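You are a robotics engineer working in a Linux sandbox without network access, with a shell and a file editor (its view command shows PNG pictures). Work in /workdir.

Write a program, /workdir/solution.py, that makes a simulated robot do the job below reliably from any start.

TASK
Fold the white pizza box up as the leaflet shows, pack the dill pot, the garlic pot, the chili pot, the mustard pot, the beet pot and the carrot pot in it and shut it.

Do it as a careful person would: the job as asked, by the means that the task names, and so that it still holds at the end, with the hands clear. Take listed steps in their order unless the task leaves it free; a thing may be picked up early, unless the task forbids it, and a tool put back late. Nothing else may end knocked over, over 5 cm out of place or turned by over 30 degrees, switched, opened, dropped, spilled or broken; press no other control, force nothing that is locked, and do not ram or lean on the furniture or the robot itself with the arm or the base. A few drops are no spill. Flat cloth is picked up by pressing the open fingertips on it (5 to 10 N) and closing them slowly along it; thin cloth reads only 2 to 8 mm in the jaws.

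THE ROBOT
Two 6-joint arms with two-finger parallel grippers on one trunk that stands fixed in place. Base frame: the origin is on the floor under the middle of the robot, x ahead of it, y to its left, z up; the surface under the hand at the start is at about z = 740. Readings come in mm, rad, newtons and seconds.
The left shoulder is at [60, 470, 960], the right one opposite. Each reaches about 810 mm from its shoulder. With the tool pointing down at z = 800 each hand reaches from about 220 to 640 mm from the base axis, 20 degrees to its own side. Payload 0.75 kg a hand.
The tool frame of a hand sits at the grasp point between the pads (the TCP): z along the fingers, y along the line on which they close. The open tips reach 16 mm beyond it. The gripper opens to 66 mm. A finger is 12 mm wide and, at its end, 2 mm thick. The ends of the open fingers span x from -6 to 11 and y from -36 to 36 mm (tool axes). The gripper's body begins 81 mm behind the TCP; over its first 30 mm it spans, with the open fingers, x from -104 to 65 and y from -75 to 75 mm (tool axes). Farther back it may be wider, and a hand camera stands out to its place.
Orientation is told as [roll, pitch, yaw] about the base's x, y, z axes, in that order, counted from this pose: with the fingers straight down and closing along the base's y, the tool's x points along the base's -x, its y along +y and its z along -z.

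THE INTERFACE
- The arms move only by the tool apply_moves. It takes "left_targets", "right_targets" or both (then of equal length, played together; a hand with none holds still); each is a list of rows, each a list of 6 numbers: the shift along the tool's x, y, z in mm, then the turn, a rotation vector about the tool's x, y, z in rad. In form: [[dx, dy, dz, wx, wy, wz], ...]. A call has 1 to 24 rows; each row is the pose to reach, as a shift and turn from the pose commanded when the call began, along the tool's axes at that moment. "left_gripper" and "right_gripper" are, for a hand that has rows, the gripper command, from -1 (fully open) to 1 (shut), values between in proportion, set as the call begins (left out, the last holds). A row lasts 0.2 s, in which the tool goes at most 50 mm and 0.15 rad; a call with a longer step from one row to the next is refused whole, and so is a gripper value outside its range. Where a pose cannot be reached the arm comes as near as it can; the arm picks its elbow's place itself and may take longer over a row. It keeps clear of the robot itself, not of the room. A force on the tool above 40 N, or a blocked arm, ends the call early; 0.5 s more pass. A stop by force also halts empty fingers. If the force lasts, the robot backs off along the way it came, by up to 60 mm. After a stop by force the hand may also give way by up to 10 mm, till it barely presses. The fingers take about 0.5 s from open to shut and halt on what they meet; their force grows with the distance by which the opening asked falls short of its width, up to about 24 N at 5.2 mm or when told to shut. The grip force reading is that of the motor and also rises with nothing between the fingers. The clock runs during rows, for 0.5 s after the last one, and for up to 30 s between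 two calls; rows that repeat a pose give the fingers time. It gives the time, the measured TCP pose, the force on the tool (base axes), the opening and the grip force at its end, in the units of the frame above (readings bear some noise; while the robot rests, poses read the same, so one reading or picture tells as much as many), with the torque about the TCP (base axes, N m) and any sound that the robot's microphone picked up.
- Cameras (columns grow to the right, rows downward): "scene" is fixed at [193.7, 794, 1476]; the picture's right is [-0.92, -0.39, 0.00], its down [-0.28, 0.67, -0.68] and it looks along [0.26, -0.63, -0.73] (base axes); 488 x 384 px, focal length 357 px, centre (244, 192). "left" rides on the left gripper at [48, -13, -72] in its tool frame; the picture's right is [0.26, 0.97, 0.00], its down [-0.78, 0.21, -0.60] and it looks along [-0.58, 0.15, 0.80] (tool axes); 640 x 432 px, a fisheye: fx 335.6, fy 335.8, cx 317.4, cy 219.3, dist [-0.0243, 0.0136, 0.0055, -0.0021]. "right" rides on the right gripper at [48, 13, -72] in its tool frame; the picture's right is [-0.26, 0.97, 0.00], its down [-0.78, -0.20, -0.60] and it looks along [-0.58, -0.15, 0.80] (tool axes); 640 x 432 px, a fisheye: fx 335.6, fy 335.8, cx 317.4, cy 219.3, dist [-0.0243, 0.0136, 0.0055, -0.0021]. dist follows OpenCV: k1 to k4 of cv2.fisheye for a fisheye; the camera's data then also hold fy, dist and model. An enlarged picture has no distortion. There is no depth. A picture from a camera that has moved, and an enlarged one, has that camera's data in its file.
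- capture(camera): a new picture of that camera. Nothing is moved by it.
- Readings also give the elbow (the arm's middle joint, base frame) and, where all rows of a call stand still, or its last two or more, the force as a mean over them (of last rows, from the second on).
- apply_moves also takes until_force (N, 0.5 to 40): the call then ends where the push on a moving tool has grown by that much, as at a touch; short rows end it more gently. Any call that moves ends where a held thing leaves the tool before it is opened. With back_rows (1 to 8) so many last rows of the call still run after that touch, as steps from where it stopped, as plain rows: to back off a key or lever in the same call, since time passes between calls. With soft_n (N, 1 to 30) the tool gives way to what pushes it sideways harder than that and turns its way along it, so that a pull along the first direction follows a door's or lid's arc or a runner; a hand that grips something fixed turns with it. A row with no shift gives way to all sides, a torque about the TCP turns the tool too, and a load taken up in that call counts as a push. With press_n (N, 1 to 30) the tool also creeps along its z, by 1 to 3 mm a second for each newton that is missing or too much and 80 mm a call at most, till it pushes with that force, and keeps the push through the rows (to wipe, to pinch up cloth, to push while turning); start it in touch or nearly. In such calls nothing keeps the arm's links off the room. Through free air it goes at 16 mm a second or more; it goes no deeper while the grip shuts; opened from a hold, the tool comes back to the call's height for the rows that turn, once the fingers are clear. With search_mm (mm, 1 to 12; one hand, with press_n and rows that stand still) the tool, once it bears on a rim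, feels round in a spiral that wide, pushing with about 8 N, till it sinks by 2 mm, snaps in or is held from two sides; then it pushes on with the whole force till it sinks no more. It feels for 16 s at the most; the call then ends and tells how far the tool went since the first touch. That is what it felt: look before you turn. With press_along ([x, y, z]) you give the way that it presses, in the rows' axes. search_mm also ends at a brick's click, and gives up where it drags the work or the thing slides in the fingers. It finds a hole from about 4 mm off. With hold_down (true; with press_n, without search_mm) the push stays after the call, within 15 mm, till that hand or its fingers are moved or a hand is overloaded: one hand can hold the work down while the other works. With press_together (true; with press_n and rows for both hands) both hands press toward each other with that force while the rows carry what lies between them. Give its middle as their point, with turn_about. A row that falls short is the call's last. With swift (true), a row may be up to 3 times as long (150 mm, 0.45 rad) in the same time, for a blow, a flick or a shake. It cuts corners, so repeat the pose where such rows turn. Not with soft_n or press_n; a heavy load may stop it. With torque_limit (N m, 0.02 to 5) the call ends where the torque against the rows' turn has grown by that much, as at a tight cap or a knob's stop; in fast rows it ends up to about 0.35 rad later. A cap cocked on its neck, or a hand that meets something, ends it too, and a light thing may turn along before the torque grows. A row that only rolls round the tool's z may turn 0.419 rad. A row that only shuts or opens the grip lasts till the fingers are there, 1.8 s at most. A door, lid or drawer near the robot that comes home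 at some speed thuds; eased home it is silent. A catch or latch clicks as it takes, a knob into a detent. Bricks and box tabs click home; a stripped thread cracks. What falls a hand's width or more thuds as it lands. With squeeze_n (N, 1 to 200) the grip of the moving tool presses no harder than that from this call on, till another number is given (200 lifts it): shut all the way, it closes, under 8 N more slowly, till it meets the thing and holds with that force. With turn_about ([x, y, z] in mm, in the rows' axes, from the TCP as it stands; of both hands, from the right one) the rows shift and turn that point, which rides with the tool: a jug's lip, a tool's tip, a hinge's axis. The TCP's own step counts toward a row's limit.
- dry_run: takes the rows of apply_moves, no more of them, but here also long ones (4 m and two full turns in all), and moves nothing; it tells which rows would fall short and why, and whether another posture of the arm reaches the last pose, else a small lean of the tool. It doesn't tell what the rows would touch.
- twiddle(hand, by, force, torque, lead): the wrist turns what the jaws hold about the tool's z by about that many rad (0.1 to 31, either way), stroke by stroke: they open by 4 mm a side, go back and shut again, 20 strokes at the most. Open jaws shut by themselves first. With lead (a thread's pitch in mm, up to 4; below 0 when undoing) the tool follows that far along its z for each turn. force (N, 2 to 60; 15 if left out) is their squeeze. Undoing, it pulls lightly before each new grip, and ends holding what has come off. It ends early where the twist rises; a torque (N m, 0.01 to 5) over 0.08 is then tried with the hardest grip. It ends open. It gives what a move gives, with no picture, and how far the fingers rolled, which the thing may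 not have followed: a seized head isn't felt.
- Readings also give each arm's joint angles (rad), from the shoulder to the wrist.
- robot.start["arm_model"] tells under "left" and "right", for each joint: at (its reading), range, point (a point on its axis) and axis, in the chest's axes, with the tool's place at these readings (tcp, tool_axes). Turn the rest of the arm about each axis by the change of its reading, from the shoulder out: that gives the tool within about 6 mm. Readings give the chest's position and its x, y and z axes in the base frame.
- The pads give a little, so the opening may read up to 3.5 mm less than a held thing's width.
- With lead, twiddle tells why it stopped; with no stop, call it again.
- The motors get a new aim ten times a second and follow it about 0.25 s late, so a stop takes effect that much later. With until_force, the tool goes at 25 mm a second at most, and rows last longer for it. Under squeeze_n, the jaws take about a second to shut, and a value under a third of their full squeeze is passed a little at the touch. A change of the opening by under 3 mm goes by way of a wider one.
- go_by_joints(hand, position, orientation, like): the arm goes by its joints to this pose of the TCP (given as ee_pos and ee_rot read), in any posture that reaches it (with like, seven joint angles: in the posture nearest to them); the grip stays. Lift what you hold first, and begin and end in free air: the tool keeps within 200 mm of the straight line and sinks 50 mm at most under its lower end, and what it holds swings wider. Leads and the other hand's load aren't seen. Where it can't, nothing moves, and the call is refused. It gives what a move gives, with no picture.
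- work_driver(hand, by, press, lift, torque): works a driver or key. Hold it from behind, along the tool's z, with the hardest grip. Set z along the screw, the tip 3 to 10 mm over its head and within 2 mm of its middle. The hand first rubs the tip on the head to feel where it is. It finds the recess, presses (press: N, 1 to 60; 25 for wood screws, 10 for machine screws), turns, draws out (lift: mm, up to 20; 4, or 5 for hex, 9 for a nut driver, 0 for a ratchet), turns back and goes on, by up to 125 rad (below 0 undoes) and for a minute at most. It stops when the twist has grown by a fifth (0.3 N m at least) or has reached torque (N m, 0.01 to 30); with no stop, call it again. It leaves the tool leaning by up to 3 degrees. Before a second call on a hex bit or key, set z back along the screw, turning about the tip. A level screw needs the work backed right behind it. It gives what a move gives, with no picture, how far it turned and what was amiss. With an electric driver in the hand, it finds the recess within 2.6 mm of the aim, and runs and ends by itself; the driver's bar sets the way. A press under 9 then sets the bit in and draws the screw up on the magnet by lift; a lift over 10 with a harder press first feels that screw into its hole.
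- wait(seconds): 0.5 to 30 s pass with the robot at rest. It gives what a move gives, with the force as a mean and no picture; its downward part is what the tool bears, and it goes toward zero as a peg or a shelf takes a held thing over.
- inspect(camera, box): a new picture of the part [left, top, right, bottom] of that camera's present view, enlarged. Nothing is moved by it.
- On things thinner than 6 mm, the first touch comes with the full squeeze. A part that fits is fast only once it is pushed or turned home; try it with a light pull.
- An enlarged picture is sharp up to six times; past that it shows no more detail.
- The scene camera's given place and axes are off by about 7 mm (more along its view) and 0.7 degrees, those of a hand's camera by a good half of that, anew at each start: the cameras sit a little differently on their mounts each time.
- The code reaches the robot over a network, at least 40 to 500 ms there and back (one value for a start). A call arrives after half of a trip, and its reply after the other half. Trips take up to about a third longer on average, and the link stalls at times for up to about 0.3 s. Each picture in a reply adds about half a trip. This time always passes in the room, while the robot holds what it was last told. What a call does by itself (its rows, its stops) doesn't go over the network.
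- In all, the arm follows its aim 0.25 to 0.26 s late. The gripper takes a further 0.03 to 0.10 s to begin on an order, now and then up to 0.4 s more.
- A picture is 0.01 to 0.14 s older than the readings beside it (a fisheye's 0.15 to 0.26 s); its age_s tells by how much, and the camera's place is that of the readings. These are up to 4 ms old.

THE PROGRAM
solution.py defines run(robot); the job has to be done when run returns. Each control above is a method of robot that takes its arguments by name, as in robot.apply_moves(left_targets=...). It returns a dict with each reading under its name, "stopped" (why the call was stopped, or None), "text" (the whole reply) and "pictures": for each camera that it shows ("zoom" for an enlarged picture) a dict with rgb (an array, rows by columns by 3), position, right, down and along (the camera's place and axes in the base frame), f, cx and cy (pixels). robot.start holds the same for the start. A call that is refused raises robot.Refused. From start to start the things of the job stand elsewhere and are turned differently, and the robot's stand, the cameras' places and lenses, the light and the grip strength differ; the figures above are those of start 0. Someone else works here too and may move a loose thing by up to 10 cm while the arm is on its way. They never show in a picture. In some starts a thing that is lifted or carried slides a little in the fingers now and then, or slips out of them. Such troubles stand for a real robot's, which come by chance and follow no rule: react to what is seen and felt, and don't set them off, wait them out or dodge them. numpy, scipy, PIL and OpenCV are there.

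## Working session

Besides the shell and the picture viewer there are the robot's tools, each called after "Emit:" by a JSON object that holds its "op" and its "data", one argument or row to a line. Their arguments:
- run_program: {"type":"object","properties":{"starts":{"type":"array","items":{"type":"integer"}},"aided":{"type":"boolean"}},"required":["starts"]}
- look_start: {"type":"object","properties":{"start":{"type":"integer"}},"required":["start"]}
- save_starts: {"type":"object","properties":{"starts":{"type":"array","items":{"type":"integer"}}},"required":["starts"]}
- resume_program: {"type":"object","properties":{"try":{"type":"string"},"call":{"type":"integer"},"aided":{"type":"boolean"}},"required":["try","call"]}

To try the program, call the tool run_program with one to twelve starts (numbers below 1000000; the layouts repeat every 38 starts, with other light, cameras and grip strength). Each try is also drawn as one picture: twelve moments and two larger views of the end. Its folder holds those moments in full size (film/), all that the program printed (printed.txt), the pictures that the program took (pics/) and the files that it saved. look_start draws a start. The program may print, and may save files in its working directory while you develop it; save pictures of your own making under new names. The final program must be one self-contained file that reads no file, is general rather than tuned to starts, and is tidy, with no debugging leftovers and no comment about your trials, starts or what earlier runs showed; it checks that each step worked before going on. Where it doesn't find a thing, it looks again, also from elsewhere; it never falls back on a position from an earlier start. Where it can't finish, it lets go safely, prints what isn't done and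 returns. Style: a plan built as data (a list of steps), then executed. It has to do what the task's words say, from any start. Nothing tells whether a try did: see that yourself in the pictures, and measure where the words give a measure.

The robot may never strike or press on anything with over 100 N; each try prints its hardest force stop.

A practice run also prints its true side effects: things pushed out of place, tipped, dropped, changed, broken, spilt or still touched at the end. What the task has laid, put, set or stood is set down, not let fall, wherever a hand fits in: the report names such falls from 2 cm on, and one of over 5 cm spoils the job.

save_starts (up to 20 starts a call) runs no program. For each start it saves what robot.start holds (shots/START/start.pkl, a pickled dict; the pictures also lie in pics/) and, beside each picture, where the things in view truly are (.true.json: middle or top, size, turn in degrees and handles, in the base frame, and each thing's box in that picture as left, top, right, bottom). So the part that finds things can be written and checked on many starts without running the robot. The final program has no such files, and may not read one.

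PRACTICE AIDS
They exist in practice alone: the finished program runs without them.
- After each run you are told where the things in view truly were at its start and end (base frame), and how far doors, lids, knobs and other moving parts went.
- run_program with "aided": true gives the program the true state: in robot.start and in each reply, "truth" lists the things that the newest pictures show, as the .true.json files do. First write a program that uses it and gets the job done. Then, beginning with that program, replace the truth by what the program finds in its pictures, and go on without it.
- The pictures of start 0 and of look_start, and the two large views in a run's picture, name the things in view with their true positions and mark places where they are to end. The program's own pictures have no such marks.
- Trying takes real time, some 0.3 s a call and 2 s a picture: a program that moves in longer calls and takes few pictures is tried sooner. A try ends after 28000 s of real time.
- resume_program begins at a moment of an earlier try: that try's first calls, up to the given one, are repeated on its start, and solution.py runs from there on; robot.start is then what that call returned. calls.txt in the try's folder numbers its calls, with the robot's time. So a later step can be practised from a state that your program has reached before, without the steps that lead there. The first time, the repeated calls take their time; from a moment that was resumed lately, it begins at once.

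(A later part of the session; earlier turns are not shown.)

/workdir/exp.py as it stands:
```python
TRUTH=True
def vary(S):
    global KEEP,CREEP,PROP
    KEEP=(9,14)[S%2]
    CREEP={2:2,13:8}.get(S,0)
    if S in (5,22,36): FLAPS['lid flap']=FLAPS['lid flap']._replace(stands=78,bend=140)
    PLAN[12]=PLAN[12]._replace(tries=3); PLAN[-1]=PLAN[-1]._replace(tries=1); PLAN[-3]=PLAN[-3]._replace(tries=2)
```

```bash
cd /workdir; wc -l src/*.py dbg.py exp.py; cat src/1_base.py src/2_see.py
```

```text
  159 src/1_base.py
  131 src/2_see.py
  107 src/3_box.py
  286 src/4_arms.py
  673 src/5_fold.py
  201 src/6_pots.py
  121 src/7_plan.py
  106 dbg.py
    7 exp.py
 1791 total
"""Fold a pizza box from its flat blank, pack the six pots in it and shut the lid.

Lengths are in mm. Angles are in degrees, except for joints and rotation vectors. The box frame lies in the middle of
the base, with X toward the right side wall, Y toward the lid and Z up from the table.
"""
from collections import namedtuple
from contextlib import suppress
from itertools import product

import cv2
import numpy as np
from scipy import ndimage
from scipy.optimize import least_squares
from scipy.spatial.transform import Rotation


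class Trouble(Exception):
    """Something did not go as planned; the step is tried again."""


# ---------------------------------------------------------------------------------------------------------- geometry

def vec(*v):
    return np.array(v, float)


def sin(deg):
    return np.sin(np.radians(deg))


def cos(deg):
    return np.cos(np.radians(deg))


def norm(v):
    return np.linalg.norm(v, axis=-1)


def rot(v):
    return cv2.Rodrigues(np.asarray(v, float))[0]


def log_rot(R):
    return Rotation.from_matrix(R).as_rotvec()


def rot_x(deg):
    return rot([np.radians(deg), 0, 0])


def rot_y(deg):
    return rot([0, np.radians(deg), 0])


def rot_z(deg):
    return rot([0, 0, np.radians(deg)])


def level(deg):
    """Unit vector in the x-y plane."""
    return vec(cos(deg), sin(deg), 0)


def rising(deg):
    """Unit vector in the x-z plane."""
    return vec(cos(deg), 0, sin(deg))


def bearing(v):
    return np.degrees(np.arctan2(v[1], v[0]))


UP = vec(0, 0, 1)
TABLE = 740.0

# --------------------------------------------------------------------------------------------------------- the robot

SHOULDER = {'left': vec(60, 470, 960), 'right': vec(60, -470, 960)}
UPPER_ARM, FOREARM, HAND, ELBOW_OFFSET = 305.94, 300.0, 199.7, 0.1974
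JOINT_LOW = vec(-3.05, -1.815, 0.035, -3.05, -1.83, -3.05)
JOINT_HIGH = vec(3.05, 1.2217, 3.106, 3.05, 2.199, 3.05)
STIFFNESS = vec(65, 250, 200, 90, 120, 10)  # N m / rad
POINTING_DOWN = np.diag([-1.0, 1, -1])
TIP = vec(4.3, 0, 16.3)  # between the fingertips, in the tool frame
CAMERA_AT = vec(48.4, -12.9, -72.2)
CAMERA_AXES = np.array([[.2565, .9665, 0], [-.7758, .2059, -.5965], [-.5765, .153, .8026]]).T
MOUNT = {'left': (CAMERA_AT, CAMERA_AXES),
         'right': (CAMERA_AT * [1, -1, 1], np.diag([1, -1, 1]) @ CAMERA_AXES @ np.diag([-1, 1, 1]))}
HULL = np.array([(x, s * y, z) for s in (1, -1) for x, y, z in
                 ((-130, 30, -120), (65, 25, -72), (20, 75, -81), (-20, 75, -81), (0, 35, -200))], float)
FINGER_BALLS = np.array([(4, 2, 9, 8), (5, 7, -16, 12), (5, 12, -48, 20)], float)
HAND_BALLS = np.array([(0, 52, -96, 26), (0, -52, -96, 26), (0, 0, -100, 35), (52, 0, -78, 24), (-60, 0, -108, 34),
                       (-105, 0, -118, 32), (0, 0, -150, 42), (0, 0, -200, 45)], float)


def tool(heading, tilt=0, spin=0):
    """Tool axes with the fingers down, then tilted toward `heading`, where the camera also looks."""
    return rot_z(heading) @ rot_y(-tilt) @ POINTING_DOWN @ rot_z(spin)


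def forward(side, q):
    """Tool position and axes, and a point on each joint's axis and that axis."""
    s = -1 if side == 'left' else 1
    a = rot([0, 0, s * q[0]])
    b = a @ rot([0, q[1], 0])
    c = b @ rot([0, q[2], 0])
    d = c @ rot([0, 0, s * q[3]])
    e = d @ rot([0, q[4], 0])
    f = e @ rot([0, 0, s * q[5]])
    shoulder = SHOULDER[side]
    elbow = shoulder + b @ rising(90 - np.degrees(ELBOW_OFFSET)) * UPPER_ARM
    wrist = elbow + c[:, 2] * FOREARM
    return (wrist + f[:, 2] * HAND, f, [shoulder, shoulder, elbow, wrist, wrist, wrist],
            [s * a[:, 2], a[:, 1], b[:, 1], s * c[:, 2], d[:, 1], s * e[:, 2]])


def inverse(side, p, R):
    """Joint angles for a tool pose, or None out of reach."""
    s = -1 if side == 'left' else 1
    w = p - R[:, 2] * HAND - SHOULDER[side]
    d = norm(w)
    if not 60 < d < UPPER_ARM + FOREARM - 1:
        return None
    turn, lean = np.arctan2(w[1], w[0]), np.arctan2(np.hypot(w[0], w[1]), w[2])
    upper = lean - np.arccos((UPPER_ARM ** 2 + d * d - FOREARM ** 2) / (2 * UPPER_ARM * d)) - ELBOW_OFFSET
    fore = lean + np.arccos((FOREARM ** 2 + d * d - UPPER_ARM ** 2) / (2 * FOREARM * d))
    m = (rot([0, 0, turn]) @ rot([0, fore, 0])).T @ R
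    return vec(s * turn, upper, fore - upper, s * np.arctan2(m[1, 2], m[0, 2]), np.arccos(np.clip(m[2, 2], -1, 1)),
               s * np.arctan2(m[2, 1], -m[2, 0]))


def room(side, p, R):
    """How freely an arm takes a pose: 1 or more is free, below 0 is impossible."""
    reach = (UPPER_ARM + FOREARM - 4 - norm(p - R[:, 2] * HAND - SHOULDER[side])) / 30
    q = inverse(side, p, R) if reach > 0 else None
    if q is None:
        return min(reach, 0) - .1
    hull = p + HULL @ R.T
    trunk = np.maximum(hull[:, 0] - 180, hull[:, 2] - 900).min()
    return min(reach, trunk / 15, min((q - JOINT_LOW).min(), (JOINT_HIGH - q).min(), q[4] - .15) / .15)


def strain(side, q, push, across=0):
    """How far the joints have to be aimed beyond their place for a fingertip to exert a force."""
    p, R, points, axes = forward(side, q)
    return (np.cross(p + R @ (TIP + [0, across, 0]) - np.array(points), push) * axes).sum(1) / 1000 / STIFFNESS


def balls(side, p, R, width=0):
    """The fingers, hand and forearm as spheres (x, y, z, radius)."""
    elbow, wrist = forward(side, inverse(side, p, R))[2][2:4]
    finger = FINGER_BALLS + [0, width / 2, 0, 0]
    hand = np.r_[finger, finger * [1, -1, 1, 1], HAND_BALLS]
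    return np.r_[np.c_[p + hand[:, :3] @ R.T, hand[:, 3]], np.c_[np.linspace(wrist, elbow, 6), np.full(6, 42)]]


def gap(a, b):
    return (norm(a[:, None, :3] - b[None, :, :3]) - a[:, None, 3] - b[None, :, 3]).min()


# ---------------------------------------------------------------------------------------------------------- pictures

class Picture:
    """A picture with its camera's lens and pose."""

    def __init__(self, data):
        self.rgb = data['rgb']
        self.p = np.array(data['position'], float)
        u, _, v = np.linalg.svd(np.c_[data['right'], data['down'], data['along']])
        self.R = u @ v
        self.f = vec(data['f'], data.get('fy', data['f']))
        self.c = vec(data['cx'], data['cy']) - .5
        self.dist = data['dist'] if data.get('model') == 'fisheye' else None
        self.joints = None
        image = self.rgb.astype('f4')
        self.blue = cv2.GaussianBlur(image[..., 2], (0, 0), .7)
        soft = cv2.GaussianBlur(image, (0, 0), 1)
        pale = (soft[..., 2] > .6 * soft[..., 0]) & (soft.max(2) > 90)
        self.white = np.percentile(soft[..., 2][pale], 80) if pale.sum() > 200 else 180.0
        dark = cv2.morphologyEx((soft.max(2) < .42 * self.white).astype('u1'), cv2.MORPH_OPEN, np.ones((7, 7)))
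        self.dark = cv2.dilate(dark, np.ones((7, 7))).astype('f4')

    def project(self, points, p=None, R=None):
        x = (points - (self.p if p is None else p)) @ (self.R if R is None else R)
        if self.dist is None:
            return self.c + self.f * x[..., :2] / np.maximum(x[..., 2:], 1)
        r = np.hypot(x[..., 0], x[..., 1]) + 1e-9
        t = np.arctan2(r, x[..., 2])
        return self.c + self.f * x[..., :2] * (t * np.polyval([*self.dist[::-1], 1], t * t) / r)[..., None]


def sample(image, uv, fill=0):
    flat = np.asarray(uv, 'f4').reshape(len(uv), -1, 2)
    out = cv2.remap(image.astype('f4', copy=False), flat[..., 0], flat[..., 1], cv2.INTER_LINEAR, borderValue=fill)
    return out.reshape(uv.shape[:-1] + image.shape[2:])


def find_edges(pic, uv, outward, reach):
    """Where white card ends along each pixel's `outward` direction: offset, whether found, whether in view."""
    steps = np.arange(-reach - 2, reach + 2.1, .5)
    rays = uv[:, None] + outward[:, None] * steps[:, None]
    blue, hidden = sample(pic.blue, rays), sample(pic.dark, rays, 1) > .3
    drop = (blue[:, :-4] - blue[:, 4:]) / pic.white
    drop[hidden[:, 2:-2] | hidden[:, :-4] | hidden[:, 4:]] = 0
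    before, mid, after = drop[:, :-2], drop[:, 1:-1], drop[:, 2:]
    peak = (mid >= before) & (mid > after) & (mid > .13) & (before > 0) & (after > 0)
    score = np.where(peak, np.minimum(mid, .3) / (1 + (steps[3:-3] / reach) ** 2), 0)
    at = np.arange(len(uv)), score.argmax(1)
    offset = steps[3:-3][at[1]] + .25 * (before[at] - after[at]) / np.minimum(before[at] - 2 * mid[at] + after[at], -1e-6)
    return offset, score.max(1) > 0, ~hidden[:, len(steps) // 2]


# The straight cut edges of the flat blank's right half.
FLAT_EDGES = [((0, -191.55), (30, -191.55)), ((34, -194.5), (61.5, -194.5)), ((65.5, -191.5), (80.7, -191.5)),
              ((80.7, -191.5), (83.6, -147)), ((89, -147.3), (122.5, -147.3)), ((122.5, -147), (132.5, -127)),
              ((132.45, -127), (132.45, -88.2)), ((134.35, -88.2), (134.35, 88.2)), ((132.45, 88.2), (132.45, 122)),
              ((133.45, 122.5), (123.2, 142.8)), ((122.5, 144.4), (92, 144.45)), ((121.8, 188), (121.8, 290)),
              ((122.3, 291.1), (83.8, 306.2)), ((78.2, 310.4), (66.6, 349.3)), ((65.5, 353.3), (0, 353.3))]


def flat_outline():
    """Points on the flat blank's outline and their outward normals."""
    points, normals = [], []
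    for a, b in FLAT_EDGES:
        a, b = vec(*a, 3), vec(*b, 3)
        t = (b - a) / norm(b - a)
        for point, m in product(np.linspace(a + 2.5 * t, b - 2.5 * t, max(2, int(norm(b - a) / 4))), (1, -1)):
            points.append(point * [m, 1, 1])
            normals.append(np.cross(t, UP) * [m, 1, 1])
    return np.array(points), np.array(normals)


def fit_flat(pic, box):
    """Match the flat blank's outline with the camera left free: model points, their pixels and normals, or None."""
    points, normals = flat_outline()
    p, R = p0, R0 = box.local(pic.p), box.axes().T @ pic.R
    prior = np.diag([1 / 12 ** 2] * 3 + [1 / .1 ** 2] * 3)
    for reach in (30, 20, 12, 6, 3, 3):
        uv = pic.project(points, p, R)
        outward = (pic.project(points + np.cross(normals, UP), p, R) - uv)[:, ::-1] * [1, -1]
        outward *= (np.sign(((pic.project(points + normals, p, R) - uv) * outward).sum(1)) / norm(outward))[:, None]
        offset, found, seen = find_edges(pic, uv, outward, reach)
        model, pixels, outward = points[found], (uv + outward * offset[:, None])[found], outward[found]
        if found.sum() < 30:
            return None

        def errors(x):
            return ((pic.project(model, p + x[:3], rot(x[3:]) @ R) - pixels) * outward).sum(1)

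        for _ in range(4):
            r = errors(np.zeros(6))
            J = np.array([(errors(e) - r) / e.max() for e in np.diag([.1] * 3 + [.001] * 3)]).T
            weight = .25 / (max(.5, reach / 6) ** 2 + r ** 2)
            moved = np.r_[p - p0, log_rot(R @ R0.T)]
            x = -np.linalg.solve(J.T @ (J * weight[:, None]) + prior, J.T @ (weight * r) + prior @ moved)
            p, R = p + x[:3], rot(x[3:]) @ R
    return (model, pixels, outward) if (abs(r) < 1).sum() > .55 * seen.sum() else None


# The outlines of the open fingertips in the left camera, about their usual pixels.
FINGERTIPS = [(vec(213, 141), np.array([[-48.1, -7.1], [1.7, -15.6], [-1.7, 15.6], [-20.7, 52.9]]), 1),
              (vec(419.5, 191), np.array([[44.7, 11.1], [6.3, -13.0], [-6.3, 13.0], [1.0, 52.4]]), -1)]


def find_fingertips(pic, side):
    bright = cv2.GaussianBlur(pic.rgb.astype('f4').max(2), (0, 0), .7)
    contrast = np.log(bright + 20)

    def mirrored(uv):
        return uv if side == 'left' else uv * [-1, 1] + [2 * pic.c[0], 0]

    tips = []
    for usual, shape, turn in FINGERTIPS:
        points = np.concatenate([a + np.outer(np.linspace(.12, .88, 12), b - a) for a, b in zip(shape, shape[1:])])
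        along = np.diff(shape, axis=0)
        outward = np.repeat(turn * along[:, ::-1] * [1, -1] / norm(along)[:, None], 12, axis=0)
        grid = usual + np.mgrid[-28:29, -28:29].reshape(2, -1, 1).transpose(1, 2, 0)
        outside, inside = (sample(contrast, mirrored(grid + points + k * outward)) for k in (2, -2))
        tip = grid[np.minimum(outside - inside, .7).mean(1).argmax(), 0]
        steps = np.arange(-5, 5.1, .5)
        for spread in (2, .8, .8):
            profile = sample(bright, mirrored((tip + points)[:, None] + outward[:, None] * steps[:, None]))
            rise = np.maximum(profile[:, 2:] - profile[:, :-2], 0) ** 2
            offset = rise @ steps[1:-1] / (rise.sum(1) + 1e-6)
            weight = np.minimum(rise.max(1) / 300, 1) / (1 + (offset / spread) ** 2)
            tip = tip + np.linalg.solve(outward.T @ (outward * weight[:, None]) + 1e-3 * np.eye(2),
                                        outward.T @ (weight * offset))
        tips.append(mirrored(tip))
    return np.array(tips)
```

```bash
cd /workdir; cat src/3_box.py src/4_arms.py
```

```text
# ----------------------------------------------------------------------------------------------------------- the box

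# A panel hangs on its parent by a hinge through `hinge`; `facing` points across it. All is given for the flat blank.
Panel = namedtuple('Panel', 'parent hinge facing corners')
CARD = 3.0


def both_halves(*corners):
    return list(corners) + [(-x, y) for x, y in corners[::-1]]


def blank_panels():
    panels = {
        'base': Panel(None, (0, 0), 0, both_halves((86.5, -91.7), (86.5, 91.6))),
        'front wall': Panel('base', (0, -91.7), -90, both_halves((87.7, -139.6), (87.7, -91.7))),
        'wall top': Panel('front wall', (0, -139.6), -90, both_halves((85.5, -146.4), (85.5, -139.6))),
        'inner wall': Panel('wall top', (0, -146.4), -90, both_halves((80.7, -191.5), (83.6, -146.4))),
        'back wall': Panel('base', (0, 91.6), 90, both_halves((86, 91.6), (86, 140.1))),
        'lid': Panel('back wall', (0, 140.1), 90, both_halves((82.3, 140.1), (82.3, 310.4))),
        'lid flap': Panel('lid', (0, 310.4), 90, both_halves((78.2, 310.4), (65.5, 353.3)))}
    for side, m in (('left', -1), ('right', 1)):
        for name, parent, hinge, facing, corners in (
                ('side', 'base', (86.5, 0), 90 - 90 * m, ((86.5, -88.2), (134.35, -88.2), (134.35, 88.2), (86.5, 88.2))),
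                ('front ear', f'{side} side', (110, -88.2), -90,
                 ((89, -147.3), (122.5, -147.3), (132.45, -127), (132.45, -88.2), (89, -88.2))),
                ('back ear', f'{side} side', (110, 88.2), 90,
                 ((89, 88.2), (132.45, 88.2), (132.45, 124), (122.5, 144.4), (89, 144.4))),
                ('lid wing', 'lid', (82.3, 240), 90 - 90 * m,
                 ((82.3, 146.3), (90, 148), (98, 153.2), (106, 162), (114, 174.3), (121.8, 190), (121.8, 291.3),
                  (82.3, 306.5)))):
            panels[f'{side} {name}'] = Panel(parent, (m * hinge[0], hinge[1]), facing, [(m * x, y) for x, y in corners[::m]])
    return panels


PANELS = blank_panels()
HINGES = tuple(PANELS)[1:]
SIDES = {'left side': -1, 'right side': 1}
FRONT = ('front wall', 'wall top', 'inner wall')
COVER = ('back wall', 'lid', 'lid flap', 'left lid wing', 'right lid wing')


def inside(corners, xy):
    """How far points lie within a convex polygon whose corners run anticlockwise."""
    corners = np.array(corners)
    along = np.roll(corners, -1, 0) - corners
    inward = along[:, ::-1] * [-1, 1] / norm(along)[:, None]
    return (xy @ inward.T - (corners * inward).sum(1)).min(-1)


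def spread_over(corners, step, margin=0):
    """Points spread over a panel of the flat blank."""
    low, high = np.min(corners, 0) + margin, np.max(corners, 0) - margin
    xy = np.array(list(product(*(np.linspace(a, b, int(abs(b - a) / step) + 2) for a, b in zip(low, high)))))
    xy = xy[inside(corners, xy) > margin - .1]
    return np.c_[xy, np.full(len(xy), CARD / 2)]


CLOUD = {name: spread_over(panel.corners, 17) for name, panel in PANELS.items()}


class Box:
    """The box's pose on the table and the angles of its hinges."""

    def __init__(self, centre, yaw, angle=()):
        self.centre, self.yaw = centre, yaw
        self.angle = dict.fromkeys(HINGES, 0.0) | dict(angle)

    def bent(self, names, angles):
        """The same box with other angles at some hinges."""
        return Box(self.centre, self.yaw, self.angle | dict(zip(names, angles)))

    def axes(self):
        return rot_z(self.yaw)

    def at(self, x, y, z=0):
        return self.centre + self.axes() @ vec(x, y, z)

    def local(self, p):
        return (p - self.centre) @ self.axes()

    def total(self, *names):
        return sum(self.angle[name] for name in names)

    def frames(self):
        """For each panel, the turn and shift that take it from the flat blank to its place."""
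        frames = {'base': (self.axes(), self.centre)}
        for name in HINGES:
            parent, hinge, facing, _ = PANELS[name]
            R, p = frames[parent]
            turn, hinge = rot(level(facing - 90) * np.radians(self.angle[name])), vec(*hinge, CARD / 2)
            frames[name] = R @ turn, p + R @ (hinge - turn @ hinge)
        return frames

    def balls(self, names=HINGES):
        """Panels as small spheres (x, y, z, radius)."""
        frames = self.frames()
        points = np.concatenate([CLOUD[name] @ frames[name][0].T + frames[name][1] for name in names])
        return np.c_[points, np.full(len(points), 3)]


def find_blank(pics): return None
def track(box,pics,moved): return True
def find_pots(pic,box): return {}
def free_run(pic,box): return 0
def is_bare(pics,spots): return np.ones(len(spots),bool)
POTS = ['dill pot','garlic pot','chili pot','mustard pot','beet pot','carrot pot']

# ---------------------------------------------------------------------------------------------------------- the arms

class Arm:
    """One arm. It corrects for the joints' offsets, friction and softness."""

    def __init__(self, bot, side):
        self.bot, self.side = bot, side
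        self.offsets, self.mount = np.zeros(6), MOUNT[side]
        self.lag_up = np.radians([.12, .6, .55, .1, .35, .15])
        self.lag_down = np.radians([.12, 1.15, .5, .25, .45, .15])
        self.aim = self.travel = None
        self.command, self.direction, self.adrift = self.reading(), np.zeros(6), False

    def rebase(self):
        """After a stop the robot counts from where the tool stands."""
        self.command, self.direction, self.adrift = self.reading(), np.zeros(6), True

    def value(self, name):
        return np.array(self.bot.last[f'{self.side}_{name}'])

    def reading(self):
        return self.value('ee_pos'), Rotation.from_euler('xyz', self.value('ee_rot')).as_matrix() @ POINTING_DOWN

    def opening(self):
        return float(self.value('opening'))

    def grip_force(self):
        return float(self.value('gripper_force'))

    def pressing(self):
        return self.value('contact_force')[2]

    def joints(self):
        told, solved = np.delete(self.value('joint angles'), 2), inverse(self.side, *self.reading())
        return told if solved is None or abs(solved - told).max() > .02 else (told + solved) / 2

    def pose(self):
        return forward(self.side, self.joints() + self.offsets)[:2]

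    def tip(self, finger=0):
        p, R = self.pose()
        return p + R @ (TIP + [0, finger * self.opening() / 2, 0])

    def solve(self, p, R):
        q = inverse(self.side, p, R)
        if q is None or (q - self.offsets > JOINT_HIGH - .005).any() or (q - self.offsets < JOINT_LOW).any():
            raise Trouble(f'the {self.side} hand cannot reach there')
        return q - self.offsets

    def joint_path(self, start, way, step, turn, by_joints):
        path = []
        for (p0, R0), (p1, R1) in zip([start] + way, way):
            if by_joints:
                q0, q1 = self.solve(p0, R0), self.solve(p1, R1)
                n = max(abs(q1 - q0) @ [600, 600, 450, 0, 200, 0] / step, abs(q1 - q0).max() / turn)
                path += list(np.linspace(q0, q1, int(n) + 2)[1:])
            else:
                w = log_rot(R0.T @ R1)
                n = max(1, int(np.ceil(max(norm(p1 - p0) / step, norm(w) / turn))))
                path += [self.solve(p0 + (p1 - p0) * i / n, R0 @ rot(w * i / n)) for i in range(1, n + 1)]
        return path

    def go(self, *way, width=None, step=35, turn=.13, by_joints=False, mode='fresh', push=None, finger=0, **options):
        """Move through poses. `push` is a force for a fingertip to exert.

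        Mode 'fresh' starts from the measured pose and 'free' also learns the friction. 'track' goes on from the last
        aim, and 'hold' does so without changing the allowance for friction.
        """
        fresh = mode in ('fresh', 'free')
        start = self.pose() if fresh else self.aim
        q = self.joints() if fresh else self.solve(*start)
        path = self.joint_path(start, list(way), step, turn, by_joints)
        self.aim, self.travel = way[-1], path[-1] - (path[-3] if len(path) > 2 else self.joints())
        poses = []
        for goal in path:
            moving = (abs(goal - q) > (.0007 if fresh else .002)) & (mode != 'hold')
            self.direction, q = np.where(moving, np.sign(goal - q), self.direction), np.where(moving, goal, q)
            command = goal + self.lag_up * (self.direction > 0) - self.lag_down * (self.direction < 0)
            if push is not None:
                command += strain(self.side, goal, push, finger * self.opening() / 2)
            command = np.clip(command, JOINT_LOW + .002, JOINT_HIGH - .002)
            command[2] = max(command[2], .21)
            poses.append(forward(self.side, command)[:2])
        stop = self.send(poses, width, **options)
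        if mode == 'free' and not stop:
            self.learn()
        return stop

    def send(self, poses, width=None, **options):
        """Play commanded poses, with the jaws told to `width`. Returns why the robot stopped early, if it did."""
        rows = []
        for (p0, R0), (p1, R1) in zip([self.command] + poses, poses):
            w = log_rot(R0.T @ R1)
            n = int(max(norm(p1 - p0) / 48, norm(w) / .145)) + 1
            rows += [(p0 + (p1 - p0) * i / n, R0 @ rot(w * i / n)) for i in range(1, n + 1)]
        if width is not None:
            options[f'{self.side}_gripper'] = float(np.clip(1 - width / 33, -1, 1))
        for first in range(0, len(rows), 24):
            part, (p0, R0) = rows[first:first + 24], self.command
            options[f'{self.side}_targets'] = [[*(R0.T @ (p - p0)), *log_rot(R0.T @ R)] for p, R in part]
            reply = self.bot.last = self.bot.robot.apply_moves(**options)
            self.command = part[-1]
            self.bot.clicks += reply['text'].count('click')
            if reply['stopped'] or 'out of reach' in reply['text']:
                for arm in (self.bot.left, self.bot.right) if reply['stopped'] else (self,):
                    arm.rebase()
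                if 'would meet' in reply['text']:
                    raise Trouble('the robot is in its own way')
                return reply['stopped'] or 'out of reach'
        return None

    def learn(self):
        """Update how far each joint trails its command."""
        command = inverse(self.side, *self.command)
        if command is not None:
            lag = command - self.joints()
            self.lag_up += .4 * (self.travel > .01) * (np.clip(lag, -.01, .035) - self.lag_up)
            self.lag_down += .4 * (self.travel < -.01) * (np.clip(-lag, -.01, .035) - self.lag_down)

    def to(self, *way, within=.7, tries=4, **options):
        """Move through free air and correct until the tool is at the last pose."""
        if self.go(*way, mode='free', **options):
            raise Trouble(f'the {self.side} hand met something')
        p, R = way[-1]
        goal = self.solve(p, R)
        for _ in range(tries):
            now, axes = self.pose()
            command = inverse(self.side, *self.command)
            if command is None or (norm(now - p) < within and norm(log_rot(axes @ R.T)) < .008):
                return
            error = goal - self.joints()
            off = abs(error) > [.0008, .0008, .001, .003, .002, .004]
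            reversing = off & (np.sign(error) != self.direction)
            lag = .85 * np.where(error > 0, self.lag_up, -self.lag_down)
            command = np.where(reversing, goal + lag, command + off * error)
            self.direction = np.where(off, np.sign(error), self.direction)
            pose = forward(self.side, np.clip(command, JOINT_LOW, JOINT_HIGH))[:2]
            if norm(pose[0] - self.command[0]) > 45:
                return
            self.send([pose])

    def jaws(self, width, rows=3, **options):
        return self.send([self.command] * rows, width, **options)

    def rise(self, height):
        """Lift the fingertips straight up to at least this height above the table."""
        p, R = self.pose()
        lift = TABLE + height - min(self.tip(1)[2], self.tip(-1)[2])
        if lift > 8:
            inward = level(bearing(SHOULDER[self.side] - p)) * (15 if room(self.side, p + lift * UP, R) < .1 else 0)
            self.go((p + lift * UP + inward, R))

    def raised(self, p, R, height):
        """A pose above this one, drawn toward the shoulder if need be; or None."""
        inward = level(bearing(SHOULDER[self.side] - p))
        options = (vec(*p[:2], max(p[2], TABLE + height)) + k * inward for k in (0, 30, 60, 90))
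        return next(((at, R) for at in options if room(self.side, at, R) > .2), None)

    def way_to(self, p, R):
        """Poses that lead to this one without brushing the box or the other arm."""
        other = self.bot.left if self is self.bot.right else self.bot.right
        things = balls(other.side, *other.pose(), other.opening()) + [0, 0, 0, 10]
        if self.bot.box:
            things = np.r_[things, self.bot.box.balls()]
        here, options = self.pose(), []
        for height in (0, 150, 210, 280, 340):
            way = [self.raised(*here, height), self.raised(p, R, height), (p, R)] if height else [(p, R)]
            if all(way):
                path = [self.joints()] + self.joint_path(here, way, 25, .2, True)
                gaps = [gap(things, balls(self.side, *forward(self.side, q + self.offsets)[:2], self.opening()))
                        for q in path]
                options.append((min(gaps), -height, way))
                if min(gaps) > min(12, gaps[0], gaps[-1]) - 2:
                    return way
        return max(options)[2]

    def swing(self, p, R, **options):
        """Go to a pose in free air by the joints."""
        if self.adrift:
            here, axes = self.command = self.reading()
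            self.adrift = False
            with suppress(self.bot.robot.Refused):
                self.bot.last = self.bot.robot.go_by_joints(
                    hand=self.side, position=here.tolist(), like=self.value('joint angles').tolist(),
                    orientation=Rotation.from_matrix(axes @ POINTING_DOWN).as_euler('xyz').tolist())
        if self.go(*self.way_to(p, R), by_joints=True, mode='free', **options):
            raise Trouble(f'the {self.side} hand met something')

    def park(self):
        s = 1 if self.side == 'left' else -1
        p = vec(330, s * 320, TABLE + 280)
        if norm(self.pose()[0] - p) > 30:
            self.rise(75)
            self.swing(p, tool(-s * 20), width=66, squeeze_n=200)

    def camera(self, joints, offsets=None, mount=None):
        p, R = forward(self.side, joints + (self.offsets if offsets is None else offsets))[:2]
        at, axes = mount or self.mount
        return p + R @ at, R @ axes

    def picture(self):
        """A picture from the resting hand, with the corrected camera pose."""
        self.jaws(None, 1)
        pic = Picture(self.bot.robot.capture(camera=self.side)['pictures'][self.side])
        at, axes = MOUNT[self.side]
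        R = pic.R @ axes.T
        pic.joints = inverse(self.side, pic.p - R @ at, R)
        pic.p, pic.R = self.camera(pic.joints)
        return pic

    def calibrate(self, views, box, move_box):
        """Fit the joint offsets, the camera mount and maybe the blank's pose to views of the flat blank."""
        views = [(pic, *fit) for pic in views for fit in [fit_flat(pic, box)] if fit]
        if len(views) < 3:
            raise Trouble(f'the {self.side} camera does not see the blank well enough')
        seen_tips = np.median([find_fingertips(view[0], self.side) for view in views], 0)
        tips = TIP + np.outer([-1, 1] if self.side == 'left' else [1, -1], [0, 32.9, 0])
        spread = vec(1.5, 1, 1, 1.5, 2, 3, 3, 3, 3, .4, .4, .4, *([20, 20, 1.5, 3] if move_box else [.3, .3, .3, .1]))
        at, axes = MOUNT[self.side]

        def unpack(x):
            mount = at + x[6:9], rot(np.radians(x[9:12])) @ axes
            return np.radians(x[:6]), mount, box.centre + x[12:15], box.yaw + x[15]

        def errors(x):
            offsets, mount, centre, yaw = unpack(x)
            out = [x / spread, (views[0][0].project(tips, *mount) - seen_tips).ravel() / .7]
            for pic, model, pixels, outward in views:
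                uv = pic.project(centre + model @ rot_z(yaw).T, *self.camera(pic.joints, offsets, mount))
                r = ((uv - pixels) * outward).sum(1)
                out.append(r / (1 + (r / .7) ** 2) ** .25 / 1.2)
            return np.concatenate(out)

        self.offsets, self.mount, centre, yaw = unpack(least_squares(errors, np.zeros(16)).x)
        if move_box:
            box.centre, box.yaw = centre, yaw


class Bot:
    """The robot and what it knows of the job."""

    def __init__(self, robot):
        self.robot, self.last = robot, robot.start
        self.left, self.right = Arm(self, 'left'), Arm(self, 'right')
        self.box = None
        self.pots = {}
        self.free_to = None  # the y up to which the table is bare beyond the lid
        self.table_views = []
        self.finished = set()
        self.clicks = 0

    def wait(self, seconds):
        self.last = self.robot.wait(seconds=seconds)
        self.clicks += self.last['text'].count('click')

    def view(self, arm, target, heading=None, height=215):
        """Hold a hand's camera above a point and take a picture."""
        if heading is None:
            heading = bearing(-arm.pose()[1][:, 0])
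        home = level(bearing(SHOULDER[arm.side] - target))
        options = []
        for turn, back in product((0, 30, -30, 60, -60, 90, -90, 135, -135, 180), range(0, 330, 15)):
            R = tool(heading + turn)
            p = target + height * UP + 70 * R[:, 0] - R @ arm.mount[0] + back * home
            options.append((abs(turn) + back, p, R))
        for _, p, R in sorted(options, key=lambda option: option[0]):
            if room(arm.side, p, R) > .6 and p[0] > 230:
                if self.box and gap(self.box.balls(), balls(arm.side, p, R, 66)) < 20:
                    continue
                arm.rise(75)
                arm.swing(p, R, width=66, squeeze_n=200)
                return arm.picture()
        raise Trouble('there is no view of that place')

    def look(self, at=(0, 0), moved=(), heading=None, height=215):
        """Update the box's pose and the hinges that `moved`; look from other sides until that is certain."""
        pics = []
        for turn in (0, 90, -90, 180):
            if heading is None:
                heading = bearing(-self.left.pose()[1][:, 0])
            pics.append(self.view(self.left, self.box.at(*at), heading + turn, height + 30 * len(pics)))
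            if track(self.box, pics, moved):
                return pics[-1]
        raise Trouble('the box cannot be made out')
```

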